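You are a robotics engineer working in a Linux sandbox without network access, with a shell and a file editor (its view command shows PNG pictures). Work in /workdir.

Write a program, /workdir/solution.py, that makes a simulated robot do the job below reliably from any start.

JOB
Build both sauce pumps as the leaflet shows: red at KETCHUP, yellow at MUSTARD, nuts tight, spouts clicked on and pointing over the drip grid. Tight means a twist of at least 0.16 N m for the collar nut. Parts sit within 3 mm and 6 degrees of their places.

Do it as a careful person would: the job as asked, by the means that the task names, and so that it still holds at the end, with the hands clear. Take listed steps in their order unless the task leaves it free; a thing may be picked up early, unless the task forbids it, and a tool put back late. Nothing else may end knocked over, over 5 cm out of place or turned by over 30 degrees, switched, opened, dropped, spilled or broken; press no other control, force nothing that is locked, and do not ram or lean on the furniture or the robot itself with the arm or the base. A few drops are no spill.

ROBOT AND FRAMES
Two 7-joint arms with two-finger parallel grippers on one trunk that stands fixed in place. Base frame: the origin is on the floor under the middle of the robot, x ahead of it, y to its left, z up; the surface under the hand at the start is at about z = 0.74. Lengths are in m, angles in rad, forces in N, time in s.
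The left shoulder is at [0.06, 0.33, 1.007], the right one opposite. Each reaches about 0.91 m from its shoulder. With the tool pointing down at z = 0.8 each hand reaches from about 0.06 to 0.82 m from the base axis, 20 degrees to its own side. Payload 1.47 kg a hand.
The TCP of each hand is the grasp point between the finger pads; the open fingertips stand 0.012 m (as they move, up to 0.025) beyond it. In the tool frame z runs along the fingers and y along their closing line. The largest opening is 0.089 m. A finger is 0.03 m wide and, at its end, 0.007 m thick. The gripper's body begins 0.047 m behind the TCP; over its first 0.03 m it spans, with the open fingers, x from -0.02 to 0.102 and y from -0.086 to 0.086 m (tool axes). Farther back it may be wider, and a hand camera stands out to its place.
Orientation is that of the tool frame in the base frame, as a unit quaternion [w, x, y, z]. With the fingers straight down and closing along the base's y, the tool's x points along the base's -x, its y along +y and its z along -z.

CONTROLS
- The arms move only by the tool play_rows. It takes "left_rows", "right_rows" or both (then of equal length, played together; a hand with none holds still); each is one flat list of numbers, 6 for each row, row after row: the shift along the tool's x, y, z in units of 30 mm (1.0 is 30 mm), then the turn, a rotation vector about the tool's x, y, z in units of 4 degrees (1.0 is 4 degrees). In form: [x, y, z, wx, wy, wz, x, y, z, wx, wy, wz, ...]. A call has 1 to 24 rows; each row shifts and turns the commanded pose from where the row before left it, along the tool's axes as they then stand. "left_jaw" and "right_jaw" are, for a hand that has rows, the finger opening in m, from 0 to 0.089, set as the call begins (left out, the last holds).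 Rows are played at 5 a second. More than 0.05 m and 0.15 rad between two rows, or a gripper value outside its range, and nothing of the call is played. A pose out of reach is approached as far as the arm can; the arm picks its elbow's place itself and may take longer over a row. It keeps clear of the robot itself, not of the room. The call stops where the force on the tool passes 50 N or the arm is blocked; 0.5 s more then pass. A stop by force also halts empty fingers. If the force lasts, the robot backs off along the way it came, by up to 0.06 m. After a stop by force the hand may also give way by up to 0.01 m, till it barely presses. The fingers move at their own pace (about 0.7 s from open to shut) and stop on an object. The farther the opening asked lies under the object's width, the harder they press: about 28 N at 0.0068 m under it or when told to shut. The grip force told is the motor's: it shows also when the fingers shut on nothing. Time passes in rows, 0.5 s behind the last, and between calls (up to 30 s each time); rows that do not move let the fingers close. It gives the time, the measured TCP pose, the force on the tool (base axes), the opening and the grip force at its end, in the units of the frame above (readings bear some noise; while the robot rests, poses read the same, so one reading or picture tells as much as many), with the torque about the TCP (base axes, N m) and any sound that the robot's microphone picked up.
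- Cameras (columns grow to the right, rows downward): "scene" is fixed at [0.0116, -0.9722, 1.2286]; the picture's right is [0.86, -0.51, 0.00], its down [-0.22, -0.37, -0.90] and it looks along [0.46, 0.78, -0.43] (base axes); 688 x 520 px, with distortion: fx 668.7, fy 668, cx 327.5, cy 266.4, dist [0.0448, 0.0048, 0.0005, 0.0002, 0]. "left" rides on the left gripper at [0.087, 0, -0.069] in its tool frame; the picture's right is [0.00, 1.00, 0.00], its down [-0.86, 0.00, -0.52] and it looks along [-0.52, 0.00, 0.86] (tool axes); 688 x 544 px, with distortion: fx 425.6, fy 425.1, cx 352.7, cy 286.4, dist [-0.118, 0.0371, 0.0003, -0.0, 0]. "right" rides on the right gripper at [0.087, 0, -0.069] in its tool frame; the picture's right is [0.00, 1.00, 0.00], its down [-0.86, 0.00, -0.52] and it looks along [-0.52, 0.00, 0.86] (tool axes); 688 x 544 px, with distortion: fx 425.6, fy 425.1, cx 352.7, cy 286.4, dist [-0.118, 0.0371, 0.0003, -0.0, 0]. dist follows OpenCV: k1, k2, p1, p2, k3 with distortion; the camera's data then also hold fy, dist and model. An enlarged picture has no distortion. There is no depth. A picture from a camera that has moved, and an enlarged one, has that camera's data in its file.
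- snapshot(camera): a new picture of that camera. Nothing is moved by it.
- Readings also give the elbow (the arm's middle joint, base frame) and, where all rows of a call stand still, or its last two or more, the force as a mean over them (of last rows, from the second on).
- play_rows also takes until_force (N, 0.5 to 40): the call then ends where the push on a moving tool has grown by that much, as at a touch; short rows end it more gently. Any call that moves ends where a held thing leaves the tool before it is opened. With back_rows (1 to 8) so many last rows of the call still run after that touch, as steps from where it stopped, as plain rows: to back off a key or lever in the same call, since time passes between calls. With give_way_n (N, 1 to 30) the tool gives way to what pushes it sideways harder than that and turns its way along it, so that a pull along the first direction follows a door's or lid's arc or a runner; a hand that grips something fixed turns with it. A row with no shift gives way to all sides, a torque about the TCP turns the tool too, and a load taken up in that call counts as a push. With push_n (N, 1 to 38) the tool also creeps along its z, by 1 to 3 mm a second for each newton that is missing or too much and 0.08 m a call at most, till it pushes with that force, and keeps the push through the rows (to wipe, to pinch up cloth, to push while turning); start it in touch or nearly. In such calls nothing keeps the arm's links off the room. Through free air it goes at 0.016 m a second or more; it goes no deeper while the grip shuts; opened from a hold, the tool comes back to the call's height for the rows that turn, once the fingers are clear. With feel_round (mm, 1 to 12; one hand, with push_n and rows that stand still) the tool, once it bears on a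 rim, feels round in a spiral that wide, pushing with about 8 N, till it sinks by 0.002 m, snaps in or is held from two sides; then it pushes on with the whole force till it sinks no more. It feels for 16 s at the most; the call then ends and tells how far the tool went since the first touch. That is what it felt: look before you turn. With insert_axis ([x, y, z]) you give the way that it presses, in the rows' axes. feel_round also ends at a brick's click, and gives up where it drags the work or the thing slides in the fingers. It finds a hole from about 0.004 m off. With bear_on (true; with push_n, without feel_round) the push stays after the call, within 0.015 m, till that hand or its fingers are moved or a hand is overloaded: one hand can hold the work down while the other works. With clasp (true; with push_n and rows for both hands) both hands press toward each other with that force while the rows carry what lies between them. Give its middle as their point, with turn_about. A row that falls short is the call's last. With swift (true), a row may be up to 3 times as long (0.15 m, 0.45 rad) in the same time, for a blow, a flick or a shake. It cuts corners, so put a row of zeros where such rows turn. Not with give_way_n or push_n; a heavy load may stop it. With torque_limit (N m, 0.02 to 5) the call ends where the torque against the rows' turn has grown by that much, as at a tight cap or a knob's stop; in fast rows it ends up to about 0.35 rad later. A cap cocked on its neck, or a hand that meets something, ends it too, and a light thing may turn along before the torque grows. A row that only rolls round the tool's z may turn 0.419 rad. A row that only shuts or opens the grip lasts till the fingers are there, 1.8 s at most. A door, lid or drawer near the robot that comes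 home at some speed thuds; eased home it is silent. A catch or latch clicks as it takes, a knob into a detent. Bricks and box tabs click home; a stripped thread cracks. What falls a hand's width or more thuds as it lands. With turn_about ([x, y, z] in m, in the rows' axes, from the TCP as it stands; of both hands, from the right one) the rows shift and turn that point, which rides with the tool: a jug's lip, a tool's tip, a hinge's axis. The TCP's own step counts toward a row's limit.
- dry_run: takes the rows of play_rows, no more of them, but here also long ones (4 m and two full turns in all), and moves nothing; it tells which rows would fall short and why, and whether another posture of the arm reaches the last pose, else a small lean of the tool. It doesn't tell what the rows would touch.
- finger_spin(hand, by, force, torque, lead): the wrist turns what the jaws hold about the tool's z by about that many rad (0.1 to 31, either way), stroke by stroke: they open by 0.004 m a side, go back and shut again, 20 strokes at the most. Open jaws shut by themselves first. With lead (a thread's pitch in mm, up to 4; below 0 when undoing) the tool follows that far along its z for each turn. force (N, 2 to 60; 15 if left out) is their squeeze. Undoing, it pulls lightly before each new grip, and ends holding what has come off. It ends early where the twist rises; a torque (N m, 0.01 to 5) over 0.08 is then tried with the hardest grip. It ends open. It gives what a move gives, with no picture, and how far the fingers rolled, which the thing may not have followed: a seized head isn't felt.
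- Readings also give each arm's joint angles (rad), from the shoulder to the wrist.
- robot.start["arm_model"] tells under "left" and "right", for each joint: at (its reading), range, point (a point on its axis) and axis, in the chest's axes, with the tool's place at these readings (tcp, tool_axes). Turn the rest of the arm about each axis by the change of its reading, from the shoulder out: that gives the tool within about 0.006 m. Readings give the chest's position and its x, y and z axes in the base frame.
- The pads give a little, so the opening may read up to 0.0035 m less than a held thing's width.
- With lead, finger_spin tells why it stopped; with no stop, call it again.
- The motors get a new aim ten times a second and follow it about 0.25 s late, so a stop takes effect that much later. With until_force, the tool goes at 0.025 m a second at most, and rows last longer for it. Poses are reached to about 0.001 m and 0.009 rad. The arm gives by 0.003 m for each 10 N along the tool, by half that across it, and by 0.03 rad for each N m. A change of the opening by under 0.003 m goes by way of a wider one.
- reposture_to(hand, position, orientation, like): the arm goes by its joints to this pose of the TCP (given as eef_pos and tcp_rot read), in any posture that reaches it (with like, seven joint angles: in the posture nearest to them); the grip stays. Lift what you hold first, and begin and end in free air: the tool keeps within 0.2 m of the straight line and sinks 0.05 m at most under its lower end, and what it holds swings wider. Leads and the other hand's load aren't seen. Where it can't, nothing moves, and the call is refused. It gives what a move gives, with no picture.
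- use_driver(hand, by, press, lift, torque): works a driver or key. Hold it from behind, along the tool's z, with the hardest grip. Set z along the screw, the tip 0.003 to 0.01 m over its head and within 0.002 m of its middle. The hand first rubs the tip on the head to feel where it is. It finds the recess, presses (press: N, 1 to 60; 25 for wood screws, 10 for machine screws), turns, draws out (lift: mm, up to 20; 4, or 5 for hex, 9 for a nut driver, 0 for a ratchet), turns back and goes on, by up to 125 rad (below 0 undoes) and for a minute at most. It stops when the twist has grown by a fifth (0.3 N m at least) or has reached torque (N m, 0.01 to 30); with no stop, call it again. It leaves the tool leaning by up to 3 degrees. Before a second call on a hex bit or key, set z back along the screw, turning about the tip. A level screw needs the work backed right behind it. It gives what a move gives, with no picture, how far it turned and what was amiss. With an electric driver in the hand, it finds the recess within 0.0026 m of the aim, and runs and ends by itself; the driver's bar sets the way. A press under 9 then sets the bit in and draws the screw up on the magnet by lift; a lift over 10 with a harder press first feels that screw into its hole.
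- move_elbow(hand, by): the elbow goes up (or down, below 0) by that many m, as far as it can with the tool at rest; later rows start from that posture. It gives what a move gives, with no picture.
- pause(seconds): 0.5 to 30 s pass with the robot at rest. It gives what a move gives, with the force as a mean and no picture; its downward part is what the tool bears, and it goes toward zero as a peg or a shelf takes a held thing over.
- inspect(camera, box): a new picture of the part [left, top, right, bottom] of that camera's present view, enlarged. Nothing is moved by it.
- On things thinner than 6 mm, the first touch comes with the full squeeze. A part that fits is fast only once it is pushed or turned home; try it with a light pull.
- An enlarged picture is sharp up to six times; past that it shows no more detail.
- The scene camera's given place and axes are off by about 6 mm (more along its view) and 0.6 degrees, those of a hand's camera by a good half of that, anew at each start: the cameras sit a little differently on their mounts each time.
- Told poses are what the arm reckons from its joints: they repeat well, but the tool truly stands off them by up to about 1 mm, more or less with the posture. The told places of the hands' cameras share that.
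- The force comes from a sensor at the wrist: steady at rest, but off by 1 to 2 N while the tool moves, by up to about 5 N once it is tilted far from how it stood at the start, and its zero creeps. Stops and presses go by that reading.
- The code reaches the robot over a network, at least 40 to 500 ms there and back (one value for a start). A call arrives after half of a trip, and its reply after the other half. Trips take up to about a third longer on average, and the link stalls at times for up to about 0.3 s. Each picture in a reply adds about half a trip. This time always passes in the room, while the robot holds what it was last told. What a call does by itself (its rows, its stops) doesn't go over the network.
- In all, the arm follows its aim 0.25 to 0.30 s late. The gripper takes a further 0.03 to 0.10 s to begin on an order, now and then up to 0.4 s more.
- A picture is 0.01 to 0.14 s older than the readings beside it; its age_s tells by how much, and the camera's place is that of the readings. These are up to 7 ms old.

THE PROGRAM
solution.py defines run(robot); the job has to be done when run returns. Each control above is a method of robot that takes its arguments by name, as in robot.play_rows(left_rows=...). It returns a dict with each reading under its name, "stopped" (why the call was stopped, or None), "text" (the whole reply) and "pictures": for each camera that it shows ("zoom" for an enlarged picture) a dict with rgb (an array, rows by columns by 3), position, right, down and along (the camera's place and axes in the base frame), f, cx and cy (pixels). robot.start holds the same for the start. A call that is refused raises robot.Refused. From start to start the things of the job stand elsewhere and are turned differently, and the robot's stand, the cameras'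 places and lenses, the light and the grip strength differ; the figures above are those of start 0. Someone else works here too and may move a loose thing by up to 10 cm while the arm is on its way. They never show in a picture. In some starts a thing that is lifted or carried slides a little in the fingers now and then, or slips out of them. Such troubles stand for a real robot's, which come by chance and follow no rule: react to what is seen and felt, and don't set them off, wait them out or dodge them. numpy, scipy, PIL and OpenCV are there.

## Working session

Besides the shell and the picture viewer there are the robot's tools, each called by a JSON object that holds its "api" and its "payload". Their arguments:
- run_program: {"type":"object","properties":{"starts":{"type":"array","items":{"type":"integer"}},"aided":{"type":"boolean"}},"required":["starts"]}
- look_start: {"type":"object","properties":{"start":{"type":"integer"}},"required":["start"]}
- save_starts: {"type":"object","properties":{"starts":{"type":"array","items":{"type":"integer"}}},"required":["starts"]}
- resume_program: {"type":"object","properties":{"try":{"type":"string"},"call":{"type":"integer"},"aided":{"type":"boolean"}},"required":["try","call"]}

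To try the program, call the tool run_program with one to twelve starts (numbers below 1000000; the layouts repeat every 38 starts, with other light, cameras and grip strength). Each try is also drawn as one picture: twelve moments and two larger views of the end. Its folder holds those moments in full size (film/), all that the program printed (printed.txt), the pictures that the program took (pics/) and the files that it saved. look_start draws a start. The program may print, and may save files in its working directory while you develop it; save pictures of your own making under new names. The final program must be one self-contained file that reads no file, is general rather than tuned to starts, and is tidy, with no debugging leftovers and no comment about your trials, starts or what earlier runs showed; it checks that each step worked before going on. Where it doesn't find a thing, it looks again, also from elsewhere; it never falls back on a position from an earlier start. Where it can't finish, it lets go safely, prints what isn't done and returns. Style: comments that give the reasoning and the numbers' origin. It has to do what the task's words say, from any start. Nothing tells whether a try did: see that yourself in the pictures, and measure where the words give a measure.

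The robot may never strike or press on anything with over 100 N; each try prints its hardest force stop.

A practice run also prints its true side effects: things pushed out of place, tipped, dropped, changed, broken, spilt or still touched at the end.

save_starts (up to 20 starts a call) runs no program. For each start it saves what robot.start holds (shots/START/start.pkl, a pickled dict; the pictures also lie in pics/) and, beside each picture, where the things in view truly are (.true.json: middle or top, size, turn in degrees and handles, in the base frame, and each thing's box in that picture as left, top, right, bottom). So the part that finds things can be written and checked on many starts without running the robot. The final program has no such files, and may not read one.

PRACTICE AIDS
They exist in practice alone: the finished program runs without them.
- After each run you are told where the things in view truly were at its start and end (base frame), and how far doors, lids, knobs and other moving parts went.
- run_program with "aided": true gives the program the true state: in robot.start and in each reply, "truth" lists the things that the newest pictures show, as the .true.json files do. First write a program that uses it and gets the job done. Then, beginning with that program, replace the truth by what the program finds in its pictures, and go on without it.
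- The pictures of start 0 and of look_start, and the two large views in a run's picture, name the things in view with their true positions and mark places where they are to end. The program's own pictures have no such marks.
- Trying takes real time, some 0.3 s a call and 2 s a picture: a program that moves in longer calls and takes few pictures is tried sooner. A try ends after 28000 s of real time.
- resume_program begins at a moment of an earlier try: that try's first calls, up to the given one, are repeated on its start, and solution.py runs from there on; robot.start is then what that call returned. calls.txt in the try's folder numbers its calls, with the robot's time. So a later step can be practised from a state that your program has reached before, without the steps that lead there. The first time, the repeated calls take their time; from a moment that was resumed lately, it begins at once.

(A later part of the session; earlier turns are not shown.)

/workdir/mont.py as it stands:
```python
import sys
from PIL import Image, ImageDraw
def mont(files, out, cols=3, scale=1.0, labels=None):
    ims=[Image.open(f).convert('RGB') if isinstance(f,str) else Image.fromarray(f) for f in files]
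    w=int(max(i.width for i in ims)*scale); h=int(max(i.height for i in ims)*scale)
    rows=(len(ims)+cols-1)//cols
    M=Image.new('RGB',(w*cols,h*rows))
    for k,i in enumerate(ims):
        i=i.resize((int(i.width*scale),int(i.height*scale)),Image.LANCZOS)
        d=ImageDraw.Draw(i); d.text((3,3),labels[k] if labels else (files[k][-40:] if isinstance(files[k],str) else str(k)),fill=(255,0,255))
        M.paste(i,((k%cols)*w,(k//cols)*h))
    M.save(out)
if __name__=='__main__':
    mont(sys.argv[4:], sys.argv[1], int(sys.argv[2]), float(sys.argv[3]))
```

View /workdir/start0/pics/000_scene.png

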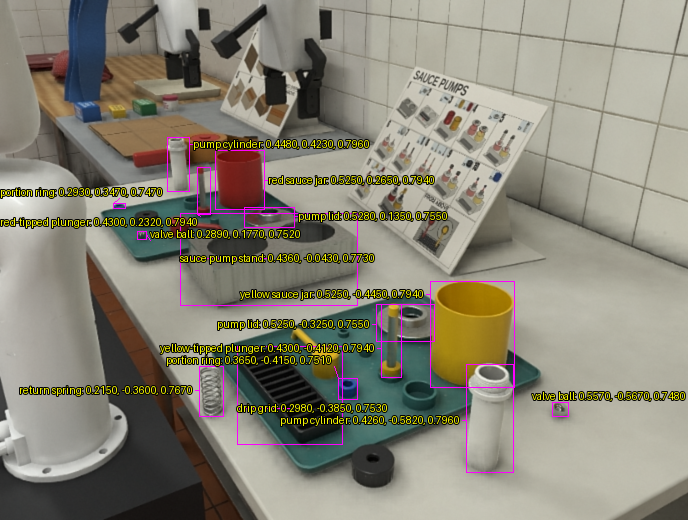

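```bash
cd /workdir; grep -v '^    c' runs/024_start13/log.txt | cut -c1-230 | head -150; cat solution.py | tail -40
```

```text
leaflet 109 80 [774.3 -152.2 740.0 y-1.3 t0.0] 1.75 [[13.0, 14.0, 83.0, 118.0], [-86.0, -82.0, 150.0, 150.0], [22.0, 24.0, 143.0, 204.0]]
jars {'yellow': (np.float64(0.8111492963019017), [674.5 -447.3 742.0 y0.0 t0.0])}
calibrated right [674.5 -447.3 744.0 y0.0 t0.0] [-1.85 -1.72 -1.04 -1.15 -2.59  0.69] 0.99
leaflet 235 170 [777.0 -45.5 740.0 y-1.0 t0.0] 1.72 [[11.0, 12.0, 117.0, 119.0], [-198.0, -187.0, 181.0, 185.0], [22.0, 23.0, 201.0, 206.0]]
jars {'red': (np.float64(0.8363257482385197), [660.1 253.5 742.0 y0.0 t0.0])}
calibrated left [660.1 253.5 744.0 y0.0 t0.0] [-0.35 -0.34  0.51 -5.75  7.81 -3.61] 1.0
leaflet 252 181 [776.0 -41.9 740.0 y-0.9 t0.0] 1.73 [[9.0, 12.0, 116.0, 118.0], [-201.0, -190.0, 175.0, 180.0], [20.0, 22.0, 201.0, 205.0]]
   tray 0.72/0.83 0.61/0.86 0.46/0.41 0.44/0.42
found tray [556.4 187.2 740.0 y-86.8 t0.0] 
found tray [575.0 -384.5 740.0 y-90.6 t0.0] 
   stand 0.94/0.65 0.58/0.40 0.53/0.32
found stand [554.8 -96.3 740.0 y-85.5 t0.0] TRUTH [-0.8  0.3  0.2] y-86 t0
   grid 0.92/0.62 0.00/0.28 0.00/0.28
found grid [449.0 -384.9 744.0 y90.1 t0.0] TRUTH [-1.  -0.1  1. ] y-90 t0
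   jar 0.99/0.89 0.99/0.89
found red jar [657.1 252.4 744.0 y0.0 t0.0] TRUTH [-0.1 -0.4 -0. ] y-87 t0
found yellow jar [676.2 -445.2 744.0 y-0.0 t0.0] TRUTH [-1.2  0.2  0. ] y-90 t0
   lid 1.00/0.87 0.99/0.87 0.37/0.30 0.27/0.35
found lid [663.5 121.6 744.0 y-0.0 t0.0] TRUTH [-0.5 -0.6  0. ] y-120 t0
found lid [676.3 -325.2 744.0 y-0.0 t0.0] TRUTH [-1.3  0.2  0. ] y-90 t0
   spout 0.91/0.86 0.79/0.89 0.44/0.43 0.42/0.41
found red spout [501.6 162.0 744.0 y-86.9 t0.0] 
found yellow spout [516.2 -363.0 744.0 y90.0 t0.0] 
   nut 0.97/0.81 0.91/0.76 0.00/0.42 0.00/0.39
found nut [553.9 -570.9 740.0 y0.0 t0.0] TRUTH [121.1 940.9  -0.5] y-7 t0
found nut [675.6 369.6 740.0 y0.0 t0.0] TRUTH [-0.6  0.4 -0.5] y-7 t0
   plunger 0.92/0.74 0.92/0.71 0.00/0.30 0.00/0.30
found yellow plunger [581.1 -412.3 744.0 y0.0 t0.0] TRUTH [-1.1  0.3 -0. ] y-90 t0
found red plunger [564.0 214.3 744.0 y0.0 t0.0] TRUTH [-0.  -0.3 -0. ] y-87 t0
   ring 0.99/0.85 0.97/0.85
found ring [422.1 -27.3 740.0 y0.0 t0.0] TRUTH [-1.1  0.3  0. ] y-39 t0
found ring [633.1 -571.1 740.0 y-0.0 t0.0] TRUTH [-1.1  0.1  0. ] y33 t0
   cylinder 0.80/0.85 0.73/0.77 0.29/0.34 0.22/0.31
found cylinder [420.5 124.5 744.0 y-0.0 t0.0] TRUTH [-0.5 -0.5  0.3] y4 t0
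found cylinder [822.4 -348.6 740.0 y0.0 t0.0] TRUTH [-0.4 -0.4  0.3] y-28 t0
   spring 0.87/0.69 0.80/0.54 0.52/0.61 0.48/0.39
found spring [505.4 262.3 744.0 y0.0 t0.0] TRUTH [-0.4 -0.3  0.5] y-61 t0
found spring [695.4 -58.4 740.0 y0.0 t0.0] TRUTH [-1.4  0.4  0.5] y91 t0
   ball 0.68/0.46 0.67/0.45 0.48/0.30 0.43/0.29
found ball [741.8 -1.7 740.0 y0.9 t0.0] TRUTH [ 0.2 -0.3 -0. ] y29 t0
found ball [733.3 -212.4 740.0 y-1.2 t0.0] TRUTH [  8.7 210.4  -0. ] y29 t0
labels -102
STEP grid red c78 cpu 33 wall 178
ROUTE grid [449.0 -384.9 744.0 y90.1 t0.0] right [0.0 0.0 33.9 y90.0 t0.0] cost 0.22 opening 0.035
  measure grid c82 share 0.58 dark [449.2 -385.8 744.0 y90.0 t0.0] moved [ 0.2 -0.9 -0. ] TRUTH [-1.2  0.8  1. ] y-90 t0
  held grid c89 share 0.70/0.77 foot [0.1 0.4 0.2] grip [0.2 0.5 0.2] turn [ 0.4 -0.1  0.1] fit TRUTH [-1.4  0.6  1.2] y-90 t0 dead TRUTH [-1.2  0.1  1. ] y-90 t0
  measure stand c95 share 0.90 any [554.7 -96.6 740.0 y-85.5 t0.0] moved [-0.  -0.3  0. ] TRUTH [-0.7  0.6  0.2] y-86 t0
  held grid c98 share 0.97/0.97 foot [0.  0.2 0.2] grip [0.  0.2 0.2] turn [-0. -0. -0.] fit TRUTH [-1.2 -0.2  0.7] y-85 t1 dead TRUTH [-1.2 -0.4  0.5] y-85 t1
  above [495.3 -101.4 816.3 y-85.4 t0.1] TRUTH [-1.4 -0.6  0.7] y-85 t0
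  depth left 0.4
  measure grid c107 share 0.85 dark [496.0 -102.0 748.0 y-85.2 t0.0] moved [ 0.1 -0.4 -0. ] TRUTH [-1. -0.  1.] y-85 t0
  seat True [ 0.6 -0.7 -0. ] 0.2
STEP jar red c108 cpu 35 wall 237
ROUTE red jar [657.1 252.4 744.0 y0.0 t0.0] left [0.0 -45.0 103.1 y0.0 t0.0] cost 0.01 opening 0.03
  measure red jar c112 share 1.00 red [657.2 252.3 744.0 y0.0 t0.0] moved [ 0.2 -0.1 -0. ] TRUTH [-0.2 -0.3  0. ] y-87 t0
  held red jar c120 share 0.76/0.99 foot [-0.2  0.9  0.4] grip [-0.   0.9  0.4] turn [ 0.  -0.  -0.1] fit TRUTH [-0.  -0.8  0.4] y-87 t0 dead TRUTH [-0.4 -1.6 -0. ] y-87 t0
  measure stand c127 share 0.85 any [554.5 -96.4 740.0 y-85.4 t0.0] moved [-0.2  0.2  0. ] TRUTH [-0.5  0.4  0.2] y-86 t0
  held red jar c130 share 1.00/1.00 foot [ 0.5  0.1 -0.4] grip [ 0.5  0.2 -0.4] turn [ 0. -0.  0.] fit TRUTH [-1.5 -0.8 -0.5] y-113 t0 dead TRUTH [-1.3 -1.2 -0.1] y-113 t0
  above [580.2 -34.2 815.7 y-40.2 t0.1] TRUTH [-1.1 -0.8  0.3] y-112 t0
  depth left 0.0
  measure red jar c139 share 1.00 red [579.6 -34.8 748.0 y-40.7 t0.0] moved [-0.9 -0.6 -0. ] TRUTH [-0.6 -0.2  0. ] y-113 t0
  seat True [-0.1 -0.6 -0. ] 44.8
STEP jar yellow c140 cpu 40 wall 295
ROUTE yellow jar [676.2 -445.2 744.0 y-0.0 t0.0] right [0.0 -45.0 103.1 y0.0 t0.0] cost 0.01 opening 0.03
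  measure yellow jar c144 share 0.99 yellow [675.8 -445.6 744.0 y-0.0 t0.0] moved [-0.4 -0.4  0. ] TRUTH [-0.8  0.6 -0. ] y-90 t0
  held yellow jar c152 share 0.69/0.86 foot [-1.  -0.3  1.2] grip [-0.6  0.4  1.6] turn [ 0.5 -0.2 -0. ] fit TRUTH [ 0.  -1.3  1.2] y-90 t0 dead TRUTH [-0.7 -1.3 -0. ] y-90 t0
  measure stand c159 share 0.93 any [554.7 -96.9 740.0 y-85.4 t0.0] moved [ 0.2 -0.5  0. ] TRUTH [-0.7  0.9  0.2] y-86 t0
  held yellow jar c162 share 0.92/0.94 foot [-0.3  0.8  0.1] grip [-0.4  0.3 -0.2] turn [-0.4  0.1 -0. ] fit TRUTH [-0.4 -1.2 -0.4] y-55 t0 dead TRUTH [-0.6 -1.8 -0.5] y-55 t0
  above [589.8 -154.5 815.9 y19.4 t0.0] TRUTH [-0.7 -1.6  0.1] y-55 t0
  depth left 46.9
  depth left -0.6
  measure yellow jar c176 share 0.92 yellow [589.8 -155.3 748.0 y20.2 t0.0] moved [ 3.5 -3.8 -0. ] TRUTH [-0.8  0.3  0. ] y-55 t0
  seat True [ 0.4 -0.9 -0. ] 105.7
STEP lid red c177 cpu 41 wall 370
ROUTE lid [663.5 121.6 744.0 y-0.0 t0.0] left [0.0 0.0 35.6 y0.0 t0.0] cost 0.02 opening 0.058
  measure lid c181 share 0.87 pale [663.2 121.4 744.0 y-0.0 t0.0] moved [-0.3 -0.2 -0. ] TRUTH [-0.2 -0.4  0. ] y-120 t0
  held lid c189 share 0.90/0.90 foot [-0.2  0.1  0. ] grip [-0.2  0.1  0. ] turn [ 0.1 -0.1 -0. ] fit TRUTH [-0.1  0.2  0. ] y-120 t0 dead TRUTH [-0.3  0.2 -0. ] y-120 t0
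  measure red jar c195 share 0.84 red [579.5 -34.6 748.0 y-40.7 t0.0] moved [-0.1  0.2 -0. ] TRUTH [-0.5 -0.4  0. ] y-113 t0
  held lid c198 share 0.94/0.94 foot [-0.3 -0.   0. ] grip [-0.2 -0.1  0. ] turn [-0.1 -0.1  0. ] fit TRUTH [-0.2  0.1  0.6] y-145 t0 dead TRUTH [-0.3  0.3  0.6] y-145 t0
  above [580.4 -35.0 859.4 y-40.3 t0.1] TRUTH [-0.4 -0.  -0.4] y-145 t0
  depth left 0.1
  measure lid c207 share 0.89 pale [580.7 -34.6 841.0 y-40.2 t0.0] moved [-0.1  0.3 -0. ] TRUTH [-0.7 -0.4  0. ] y-145 t0
  seat True [ 1.2  0.1 -0. ] 45.2
STEP lid yellow c208 cpu 44 wall 414
ROUTE lid [676.3 -325.2 744.0 y-0.0 t0.0] right [0.0 0.0 35.6 y0.0 t0.0] cost 0.00 opening 0.058
  measure lid c212 share 0.89 pale [675.9 -325.7 744.0 y-0.0 t0.0] moved [-0.4 -0.5 -0. ] TRUTH [-0.9  0.7  0. ] y-90 t0
  held lid c219 share 0.78/0.72 foot [0.2 0.5 0. ] grip [0.1 0.5 0. ] turn [-0.1  0.2  0. ] fit TRUTH [-1.1  0.   0. ] y-90 t0 dead TRUTH [-0.9 -0.4 -0. ] y-90 t0
  measure yellow jar c224 share 0.84 yellow [589.7 -155.2 748.0 y20.2 t0.0] moved [-0.1  0.  -0. ] TRUTH [-0.7  0.2  0. ] y-55 t0
  held lid c227 share 0.93/0.93 foot [-0.1 -0.2 -0.3] grip [-0.  -0.2 -0.3] turn [ 0.  -0.1 -0. ] fit TRUTH [-0.4 -0.8 -0.4] y-71 t0 dead TRUTH [-0.6 -0.6 -0.1] y-71 t0
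  above [588.6 -155.6 858.3 y19.7 t0.4] TRUTH [-0.7 -0.5 -0.3] y-70 t0
  depth left -0.6
  measure lid c237 share 0.93 pale [587.3 -154.8 841.0 y21.8 t0.0] moved [-0.  -0.6 -0. ] TRUTH [-1.3  0.8  0. ] y-68 t0
  seat True [-2.4  0.4 -0. ] 107.2
STEP cylinder red c238 cpu 45 wall 480
ROUTE cylinder [420.5 124.5 744.0 y-0.0 t0.0] right [0.0 0.0 124.4 y0.0 t0.0] cost 0.02 opening 0.044
  measure cylinder c241 share 0.83 pale [420.7 124.2 744.0 y-0.0 t0.0] moved [ 0.1 -0.3  0. ] TRUTH [-0.7 -0.2  0.3] y4 t0
  held cylinder c248 share 0.76/0.76 foot [ 0.  -0.2  0.1] grip [-0.2  0.1  0.1] turn [ 0.2  0.1 -0. ] fit TRUTH [-0.7  0.   0.4] y4 t0 dead TRUTH [-0.8 -0.1  0.3] y4 t0
  measure lid c254 share 0.86 pale [580.9 -34.9 841.0 y-40.2 t0.0] moved [ 0.2 -0.3  0. ] TRUTH [-0.9 -0.1  0. ] y-145 t0
  held cylinder c257 share 0.94/0.94 foot [0.3 0.5 0.2] grip [0.1 0.4 0.2] turn [-0.   0.1 -0. ] fit TRUTH [-1.   0.5  0.6] y-6 t1 dead TRUTH [-0.6  0.2  0.4] y-6 t1
  above [581.0 -34.4 872.9 y34.4 t0.1] TRUTH [0.1 0.5 0.4] y-6 t0
  depth left 7.7
  depth left 0.2
  measure cylinder c268 share 0.91 pale [581.2 -34.2 771.0 y34.3 t0.0] moved [-0.3 -0.3  0. ] TRUTH [-0.2  0.2  0.3] y-7 t0
  seat True [0.3 0.7 0. ] 119.7
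STEP cylinder yellow c269 cpu 49 wall 541
ROUTE cylinder [822.4 -348.6 740.0 y0.0 t0.0] right [-0.9 0.0 128.5 y0.0 t25.8] cost 1.21 opening 0.044
  measure cylinder c272 share 0.95 pale [822.4 -349.1 740.0 y0.0 t0.0] moved [-0.1 -0.5  0. ] TRUTH [-0.4  0.1  0.3] y-28 t0
  held cylinder c279 share 0.87/0.76 foot [ 0.3  0.2 -0.2] grip [ 0.   0.5 -0.4] turn [ 0.2  0.2 -0. ] fit TRUTH [-0.4  0.4 -0. ] y-28 t0 dead TRUTH [-0.4  0.1  0.3] y-28 t0
  measure lid c286 share 0.85 pale [587.5 -155.0 841.0 y21.8 t0.0] moved [ 0.3 -0.1 -0. ] TRUTH [-1.5  1.   0. ] y-68 t0
  held cylinder c289 share 0.80/0.96 foot [0.4 0.  0.1] grip [0.4 0.1 0.1] turn [0.1 0.  0. ] fit TRUTH [-1.  -0.4  0.7] y-8 t1 dead TRUTH [-0.6 -0.3  0.8] y-8 t1
  above [587.5 -155.5 872.2 y19.6 t0.0] TRUTH [-0.4  0.5  1.1] y-8 t0
  depth left -0.3
  measure cylinder c301 share 0.94 pale [586.2 -155.1 771.0 y19.3 t0.0] moved [ 0.2 -0.5  0. ] TRUTH [-0.2  1.1  0.3] y-8 t0
  seat True [-1.4 -0.1  0. ] 104.7
STEP ball red c302 cpu 51 wall 613
ROUTE ball [733.3 -212.4 740.0 y-1.2 t0.0] right [-12.0 0.0 27.4 y0.0 t0.0] cost 1.29 opening 0.028
  measure ball c306 share 0.95 mirror [733.7 -212.3 740.0 y-1.2 t0.0] moved [ 0.4  0.1 -0. ] TRUTH [-0.7  0.3  0. ] y-109 t0
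  held ball c313 share 0.65/0.65 foot [ 0.   0.  -0.1] grip [ 0.   0.  -0.1] turn [-0.  0. -0.] fit TRUTH [-0.8  0.3 -0.1] y-109 t1 dead TRUTH [-0.8  0.3  0. ] y-109 t1
  measure cylinder c319 share 0.93 pale [581.3 -34.1 771.0 y34.3 t0.0] moved [0.1 0.1 0. ] TRUTH [-0.3  0.1  0.3] y-7 t0
  held ball c322 share 0.63/0.66 foot [ 0.3  0.1 -0.4] grip [ 0.3  0.1 -0.4] turn [-0.  0.  0.] fit TRUTH [-1.3 -0.3  1.3] y-14 t0 dead TRUTH [-0.9 -0.2  1.7] y-14 t0
  above [581.2 -34.2 893.0 y34.7 t0.3] TRUTH [-1.2 -0.8  2. ] y-13 t1
  depth left -0.1
  bore c330 TRUTH [-1.3  0.1  0. ] y-21 t153
STEP ball yellow c331 cpu 54 wall 649
ROUTE ball [741.8 -1.7 740.0 y0.9 t0.0] right [-0.2 0.0 31.4 y0.0 t25.8] cost 2.28 opening 0.028
  measure ball c335 share 0.88 mirror [743.3 -2.4 740.0 y0.9 t0.0] moved [ 1.5 -0.7 -0. ] TRUTH [-1.3  0.4 -0. ] y29 t0
  held ball c342 share 0.72/0.78 foot [-0.9 -0.   0.7] grip [-0.9 -0.   0.7] turn [-0. -0. -0.] fit TRUTH [-0.8 -0.4  1. ] y29 t1 dead TRUTH [-1.3 -0.4 -0. ] y29 t1
  measure cylinder c348 share 0.94 pale [586.4 -155.0 771.0 y19.3 t0.0] moved [0.2 0.  0. ] TRUTH [-0.4  1.   0.3] y-8 t0
  held ball c351 share 0.91/0.97 foot [-0.6 -0.2  0.4] grip [-0.6 -0.2  0.4] turn [0. 0. 0.] fit TRUTH [-0.6  0.3  0.5] y48 t0 dead TRUTH [-1.1  0.3 -0.2] y48 t0
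  above [586.1 -155.2 893.6 y19.7 t0.1] TRUTH [-1.1  0.2  0.4] y48 t1
  depth left -0.7
  bore c360 TRUTH [-0.4  1.   0. ] y157 t140
STEP spring red c361 cpu 55 wall 689
ROUTE spring [505.4 262.3 744.0 y0.0 t0.0] left [0.0 0.0 60.3 y0.0 t0.0] cost 0.06 opening 0.034
  measure spring c365 share 0.86 any [505.4 261.7 744.0 y0.0 t0.0] moved [-0.1 -0.6 -0. ] TRUTH [-0.4  0.3  0.5] y-61 t0
  held spring c373 share 0.75/0.80 foot [-0.5  0.2  0.2] grip [-0.2  0.1  0.2] turn [-0.1 -0.5 -0. ] fit TRUTH [ 0.1 -0.4  1.7] y-61 t0 dead TRUTH [-0.2 -0.5  1.5] y-61 t0
  measure cylinder c380 share 0.94 pale [580.8 -34.2 771.0 y34.3 t0.0] moved [-0.5 -0.1  0. ] TRUTH [-0.8  0.2  0.3] y-6 t0
  held spring c383 share 0.94/0.88 foot [ 0.4 -0.2 -0.2] grip [ 0.3 -0.2 -0.2] turn [0. 0. 0.] fit TRUTH [-0.9  0.7  0.7] y-102 t0 dead TRUTH [-0.5  0.6  0.9] y-102 t0
  above [581.3 -35.2 893.6 y-40.6 t0.2] TRUTH [-0.3  0.1  0.9] y-102 t0
  depth left -0.8
  bore c392 TRUTH [-0.8  0.2  1. ] y-103 t0
STEP spring yellow c393 cpu 58 wall 735
ROUTE spring [695.4 -58.4 740.0 y0.0 t0.0] right [0.0 0.0 60.3 y0.0 t0.0] cost 0.47 opening 0.034
  measure spring c397 share 0.79 any [694.2 -58.6 740.0 y0.0 t0.0] moved [-1.1 -0.1  0. ] TRUTH [-0.2  0.6  0.5] y91 t0
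  held spring c405 share 0.80/0.82 foot [-0.6  0.3  0.2] grip [-0.3  0.2  0.2] turn [-0.1 -0.4 -0. ] fit TRUTH [0.2 0.7 1.7] y91 t0 dead TRUTH [-0.1  0.3  1.5] y91 t0
  measure cylinder c412 share 0.91 pale [586.4 -154.9 771.0 y19.3 t0.0] moved [0.1 0.2 0. ] TRUTH [-0.4  0.9  0.3] y-8 t0
  held spring c415 share 0.98/0.92 foot [ 0.1  0.2 -0.1] grip [ 0.1  0.1 -0.1] turn [-0.1  0.  -0. ] fit TRUTH [0.1 0.2 1.5] y81 t1 dead TRUTH [0.2 0.2 1.6] y81 t1
  above [586.0 -154.7 893.4 y19.4 t0.2] TRUTH [ 0.1 -0.3  1.1] y81 t0
  depth left -0.5
  bore c424 TRUTH [-1.4 -0.1  1. ] y83 t0
            if d['pump'] == p.colour: t.pump = p; p.parts.update({n: t for n in names if n.split()[-1] == t.kind})  #DBG
RESUME = None  #DBG
def run(robot):
    if RESUME:  #DBG
        robot.start = pickle.load(open(RESUME.rsplit('/', 1)[0] + '/start.pkl', 'rb'))  #DBG
    pickle.dump(dict(robot.start), open('start.pkl', 'wb'))  #DBG
    job = Job(robot)
    if RESUME:  #DBG
        restore(job, pickle.load(open(RESUME, 'rb'))); r = job.hands[0].call('pause', seconds=0.5); job.hands[1].read(r)  #DBG
    try:
        job.build()
        print('Both pumps are built.')
    except Setback as setback:
        print(f'Not done: {setback}.')
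    except Exception: log(traceback.format_exc()); return  #DBG
    for hand in job.hands:
        job.park(hand)
    log('END', [list(p.parts) for p in job.pumps], f'cpu {time.process_time():.0f}')  #DBG
def run(robot):
    h=Hand(robot,'right'); L=Pose([0.625,-0.375,0.744]); P=Pose([0.61,-0.375,0.87],aim(0.0)); h.swing(P.shifted(0.1*UP)); h.swing(P); C=[P]
    shape=SHAPES['lid']; est=[L]
    def pic(name):
        v=h.look(L@circle(30,22)[:,:3]); told=v.told@h.camera_seat.inverse(); out=[]
        for k,tool in enumerate((told,C[0])):
            if k: v.told=tool@h.camera_seat; v.remount(np.zeros(6))
            p=scan([v],shape,[L],lattice(spread(.008,.0003),spread(.008,.0003),[0]),.0003)
            p,q=fit([v],shape,p,[.01,.01,0,0,0,0]); out.append(((p.p-L.p)[:2]*1e3).round(2))
        log(name,'read-cmd',((h.pose.p-C[0].p)*1e3).round(1),'told-cmd',((told.p-C[0].p)*1e3).round(1),(rotvec(told.R@C[0].R.T)*1e3).round(1),'lid by told',out[0],'by cmd',out[1],q.round(2))
    def play(name,poses,still=1,**o):
        steps=[a.inverse()@b for a,b in zip(C+poses,poses)]
        rows=[np.r_[s.p/0.03,rotvec(s.R)/np.radians(4)] for s in steps]+[np.zeros(6)]*still
        r=robot.play_rows(right_rows=np.ravel(rows).tolist(),**o); h.read(r)
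        if poses: C[0]=poses[-1]
        pic(name)
    def sh(x,y,z): return C[0].shifted(np.array([x,y,z])*1e-3)
    pic('swing')
    for i in range(6): play('x.3',[sh(0.3,0,0)])
    for i in range(4): play('ud',[sh(0,0,20),sh(0,0,0)])
    for i in range(3): play('side',[sh(20,20,0),sh(0,0,0)]); play('side2',[sh(-20,-20,0),sh(0,0,0)])
    for i in range(3): h.swing(P.shifted([0.05*i,0.1,0.15])); h.swing(C[0]); pic('swing')
```

```bash
cd /workdir; sed -i "s|def rundir(run): return .*|def rundir(run): return run if str(run).startswith('/') else (glob.glob(f'/workdir/runs/{run}') + glob.glob(f'/workdir/runs/{run}*'))[0]|" dev/off2.py; grep -v '^    c' runs/024_start13/log.txt | cut -c1-200 | sed -n '150,230p' | grep -v 'held\|measure'; awk '/^NUT/{c++} c==1' runs/024_start13/log.txt | cut -c1-210 | sed -n '44,75p'
```

```text
  bore c424 TRUTH [-1.4 -0.1  1. ] y83 t0
STEP plunger red c425 cpu 59 wall 780
ROUTE red plunger [564.0 214.3 744.0 y0.0 t0.0] left [0.0 0.0 105.3 y0.0 t0.0] cost 0.29 opening 0.028
  above [580.8 -34.4 893.5 y-40.5 t0.3] TRUTH [0.4 0.3 0.5] y-112 t1
  depth left -0.1
  seat True [1.2 0.2 0. ] 44.9
STEP plunger yellow c459 cpu 62 wall 832
ROUTE yellow plunger [581.1 -412.3 744.0 y0.0 t0.0] right [0.0 0.0 105.3 y0.0 t0.0] cost 0.01 opening 0.028
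  above [585.7 -154.5 892.7 y19.5 t0.4] TRUTH [-0.8 -0.3  0.3] y-56 t1
  depth left -0.2
  seat True [0.4 1.4 0. ] 105.0
STEP nut red c493 cpu 64 wall 882
ROUTE nut [675.6 369.6 740.0 y0.0 t0.0] left [0.0 0.0 26.9 y0.0 t0.0] cost 0.24 opening 0.056
  above [581.8 -34.8 941.4 y-40.6 t0.2] TRUTH [ 0.1 -0.2  0.1] y12 t0
  depth left -0.9
  seat True [-0.6 -0.2 -0. ] 44.8
STEP tight nut red c524 cpu 66 wall 929
NUT right [581.2 -34.4 919.1 y127.0 t0.0] 3.3600000000000003
  stroke foot 0.8745 twist 0.040 [ 0.5817 -0.0336  0.8935] [('lid', [0.581, -0.034, 0.852], -146.0), ('der', [0.581, -0.035, 0.827], -7.0), ('nut', [0.581, -0.035, 0.884], 179.0)]
  stroke foot 0.8732 twist 0.000 [ 0.5823 -0.0346  0.8922] [('lid', [0.581, -0.035, 0.852], -146.0), ('der', [0.581, -0.035, 0.827], -8.0), ('nut', [0.581, -0.035, 0.882], -12.0)]
  stroke foot 0.8722 twist 0.040 [ 0.582  -0.0351  0.8912] [('lid', [0.581, -0.034, 0.852], -146.0), ('der', [0.58, -0.035, 0.827], -8.0), ('nut', [0.58, -0.035, 0.881], 156.0)]
  stroke foot 0.8710 twist 0.020 [ 0.581  -0.0347  0.89  ] [('lid', [0.581, -0.034, 0.852], -146.0), ('der', [0.581, -0.035, 0.827], -8.0), ('nut', [0.581, -0.035, 0.88], -37.0)]
  stroke foot 0.8702 twist 0.020 [ 0.5811 -0.034   0.8892] [('lid', [0.581, -0.034, 0.852], -147.0), ('der', [0.581, -0.035, 0.827], -9.0), ('nut', [0.581, -0.035, 0.879], 131.0)]
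  stroke foot 0.8697 twist 0.070 [ 0.5819 -0.0339  0.8887] [('lid', [0.581, -0.034, 0.852], -147.0), ('der', [0.581, -0.034, 0.827], -73.0), ('nut', [0.581, -0.034, 0.879], -40.0)]
NUT right [581.2 -34.4 919.1 y127.0 t0.0] 3.3600000000000003
  stroke foot 0.8694 twist 0.060 [ 0.5832 -0.0351  0.8884] [('lid', [0.58, -0.035, 0.852], -150.0), ('der', [0.58, -0.035, 0.827], 121.0), ('nut', [0.58, -0.035, 0.879], 139.0)]
END [['grid', 'jar', 'lid', 'cylinder', 'ball', 'spring', 'plunger', 'nut'], ['jar', 'lid', 'cylinder', 'ball', 'spring', 'plunger']] cpu 67
    c563 967.8 r play rows=4 [581.3 -33.8 920.8 y126.9 t0.3] w28.8 f [-0.2  0.1  0.2] mz-0.01 q3=0.2 q7=-1.6
    c564 969.1 r play rows=2 [581.5 -34.7 919.9 y126.8 t0.5] w28.8 f [-0.2  0.4  0.1] mz0.00 q3=0.2 q7=-1.6
    c565 970.5 r play rows=4 force=3.0 [581.8 -34.5 915.4 y126.8 t0.5] w28.8 f [-0.3 -0.2  0.8] mz0.00 q3=0.2 q7=-1.6 stopped in row 3 (right hand): the force on the tool changed by as much as was asked; the co
    c566 971.9 r play rows=3 n=12 [582.5 -33.9 915.3 y126.8 t0.1] w29.3 f [-3.  -1.6 11.2] mz-0.01 q3=0.2 q7=-1.6
    c567 973.4 r play rows=3 n=12 [581.4 -34.7 915.3 y126.8 t0.4] w29.3 f [ 0.7  0.3 10.6] mz-0.01 q3=0.2 q7=-1.6
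    c568 979.0 r play rows=24 n=12 [581.2 -34.0 914.3 y-65.5 t0.3] w29.5 f [-1.1  0.8 12.1] mz0.02 q3=-0.3 q7=1.6
    c569 980.3 r play rows=2 [579.4 -35.4 914.5 y-65.4 t0.3] w29.3 f [0.8 0.9 2.9] mz0.00 q3=-0.3 q7=1.6
    c570 981.6 r play rows=2 [579.8 -36.7 918.4 y-65.5 t0.7] w28.8 f [-0.2  0.1 -0.2] mz-0.02 q3=-0.3 q7=1.6
  stroke foot 0.8702 twist 0.020 [ 0.5811 -0.034   0.8892] [('lid', [0.581, -0.034, 0.852], -147.0), ('der', [0.581, -0.035, 0.827], -9.0), ('nut', [0.581, -0.035, 0.879], 131.0)]
    c571 987.2 r play rows=24 [580.7 -34.2 920.0 y105.0 t0.4] w28.8 f [-0.1  0.4  0.1] mz-0.01 q3=0.2 q7=-1.2
    c572 988.8 r play rows=4 [580.4 -33.9 920.0 y127.0 t0.3] w28.8 f [ 0.1  0.5 -0.2] mz-0.01 q3=0.3 q7=-1.6
    c573 990.0 r play rows=2 [581.8 -34.4 918.8 y127.0 t0.6] w28.8 f [-0.1  0.3 -0.2] mz-0.01 q3=0.3 q7=-1.6
    c574 991.5 r play rows=4 force=3.0 [581.8 -34.3 914.5 y127.0 t0.5] w28.8 f [0.  0.2 0.9] mz0.00 q3=0.3 q7=-1.6 stopped in row 3 (right hand): the force on the tool changed by as much as was asked; the comma
    c575 992.9 r play rows=3 n=12 [582.3 -33.9 914.4 y127.0 t0.5] w29.5 f [-3.2 -1.  11.2] mz-0.04 q3=0.3 q7=-1.6
    c576 994.3 r play rows=3 n=12 [581.4 -34.4 914.3 y127.0 t0.7] w29.5 f [-0.1 -0.5 11.4] mz-0.01 q3=0.3 q7=-1.6
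    c577 999.9 r play rows=24 n=12 [581.9 -34.1 913.8 y-65.3 t0.5] w29.3 f [-0.4 -0.1 12.9] mz0.06 q3=-0.2 q7=1.6
    c578 1001.2 r play rows=2 [580.3 -34.9 914.0 y-65.4 t1.0] w29.3 f [0.3 0.6 4.4] mz0.00 q3=-0.2 q7=1.6
    c579 1002.4 r play rows=2 [579.3 -35.7 917.0 y-65.4 t1.3] w28.8 f [ 0.   0.2 -0.4] mz0.00 q3=-0.2 q7=1.6
  stroke foot 0.8697 twist 0.070 [ 0.5819 -0.0339  0.8887] [('lid', [0.581, -0.034, 0.852], -147.0), ('der', [0.581, -0.034, 0.827], -73.0), ('nut', [0.581, -0.034, 0.879], -40.0)]
    c580 1008.0 r play rows=24 [581.8 -34.9 919.2 y104.3 t0.3] w28.8 f [-0.3  0.1  0.1] mz-0.01 q3=0.3 q7=-1.2
    c581 1009.7 r play rows=4 [581.4 -34.5 919.1 y126.7 t0.3] w28.8 f [-0.2  0.8  0.1] mz-0.02 q3=0.3 q7=-1.6
    c582 1011.2 r play rows=5 force=3.0 [582.0 -33.9 914.0 y126.6 t0.3] w28.8 f [-0.2 -0.1  0.6] mz-0.01 q3=0.3 q7=-1.6 stopped in row 3 (right hand): the force on the tool changed by as much as was asked; the 
    c583 1012.6 r play rows=3 n=12 [582.2 -33.8 913.7 y126.7 t0.3] w29.5 f [-3.1 -0.9 12.5] mz-0.02 q3=0.3 q7=-1.6
    c584 1014.0 r play rows=3 n=24 [581.5 -34.2 913.6 y126.7 t0.6] w30.0 f [-3.3 -1.5 22.6] mz-0.01 q3=0.3 q7=-1.6
    c585 1016.0 r play rows=3 n=36 [581.1 -34.4 913.2 y126.6 t1.0] w30.7 f [-5.1 -2.8 35.4] mz-0.04 q3=0.3 q7=-1.6
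    c586 1017.4 r play rows=3 n=36 [578.9 -35.8 912.9 y126.8 t2.0] w31.9 f [-1.2  0.5 34.2] mz-0.01 q3=0.3 q7=-1.6
    c587 1023.0 r play rows=24 n=36 [578.5 -33.3 912.6 y72.3 t2.5] w30.7 f [-2.5  2.4 35.6] mz0.22 q3=0.2 q7=-0.7
    c588 1024.3 r play rows=2 [577.5 -34.5 913.1 y72.0 t1.8] w29.3 f [ 2.1  5.3 18.8] mz0.07 q3=0.2 q7=-0.7
    c589 1025.7 r play rows=2 [575.4 -38.1 914.1 y71.8 t1.5] w28.1 f [0.5 0.  1.1] mz-0.01 q3=0.2 q7=-0.7 stopped in row 2 (right hand): the held thing left the tool; the commanded pose is now the measured one
SETBACK the right hand was stopped: stopped in row 2 (right hand): the held thing left the tool; the commanded pose is now the measured one
```

```bash
cd /workdir; for f in runs/02[234]*/log.txt; do echo == $f $(grep -c '^STEP' $f) $(grep -c '^RELAY' $f); grep -B3 'SETBACK.*slipped' $f | grep -v '^--' | cut -c1-200; done
```

```text
== runs/022_start0/log.txt 0 0
== runs/022_start2/log.txt 0 0
== runs/022_start9/log.txt 0 0
== runs/023_start9/log.txt 6 0
== runs/024_start1/log.txt 11 1
== runs/024_start11/log.txt 1 0
== runs/024_start13/log.txt 15 0
== runs/024_start14/log.txt 1 0
    c169 422.7 r play rows=2 [539.0 -50.7 850.3 y3.0 t0.6] w32.0 f [ 0.   0.2 -1.4] mz0.00 q3=0.0 q7=0.5
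  above [538.9 -50.8 816.0 y-87.1 t0.2] TRUTH [  0.2 -14.2   1. ] y-87 t0
    c170 424.9 r play rows=15 force=4.0 [539.9 -51.3 824.8 y3.0 t0.6] w0.0 f [-0.1  0.6 -0.7] mz-0.02 q3=0.0 q7=0.5 stopped in row 7 (right hand): the held thing left the tool; the commanded pose is n
SETBACK the grid slipped out of the fingers
== runs/024_start17/log.txt 15 0
== runs/024_start3/log.txt 6 3
    c338 585.4 l play rows=4 jaw=0.0 [719.6 277.2 872.9 y-0.1 t17.0] w31.6 f [0.7 0.  2. ] mz0.01 q3=0.0 q7=0.1
  held cylinder c340 share 0.88/0.84 foot [ 0.8 -0.  -0.5] grip [ 0.7  0.1 -0.5] turn [0.1 0.  0. ] fit TRUTH [-0.1 -0.2 -0.4] y-20 t0 dead TRUTH [ 0.4 -0.2  0.3] y-20 t0
    c342 590.0 l play rows=2 [719.4 277.5 907.9 y-0.1 t17.0] w0.0 f [ 0.6  0.3 -0.3] mz0.00 q3=0.0 q7=0.1
SETBACK the cylinder slipped out of the fingers
== runs/024_start5/log.txt 9 0
== runs/024_start9/log.txt 1 0
  measure stand c96 share 0.71 any [456.3 -137.2 740.0 y-151.9 t0.0] moved [ 0.1 -0.3  0. ] TRUTH [ 0.7 -0.8  0.2] y-152 t0
  held grid c99 share 0.72/0.79 foot [0.3 0.2 0.1] grip [0.2 0.2 0.1] turn [-0.1  0.1 -0.2] fit TRUTH [-12.4  -6.7   0.8] y28 t1 dead TRUTH [-12.3  -6.4   0.7] y28 t1
    c101 161.9 r play rows=4 [427.9 -84.9 850.7 y118.2 t0.6] w0.0 f [-0.1  0.1  0.3] mz0.01 q3=0.2 q7=-1.5 stopped in row 4 (right hand): the held thing left the tool; the commanded pose is now the me
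SETBACK the grid slipped out of the fingers
```

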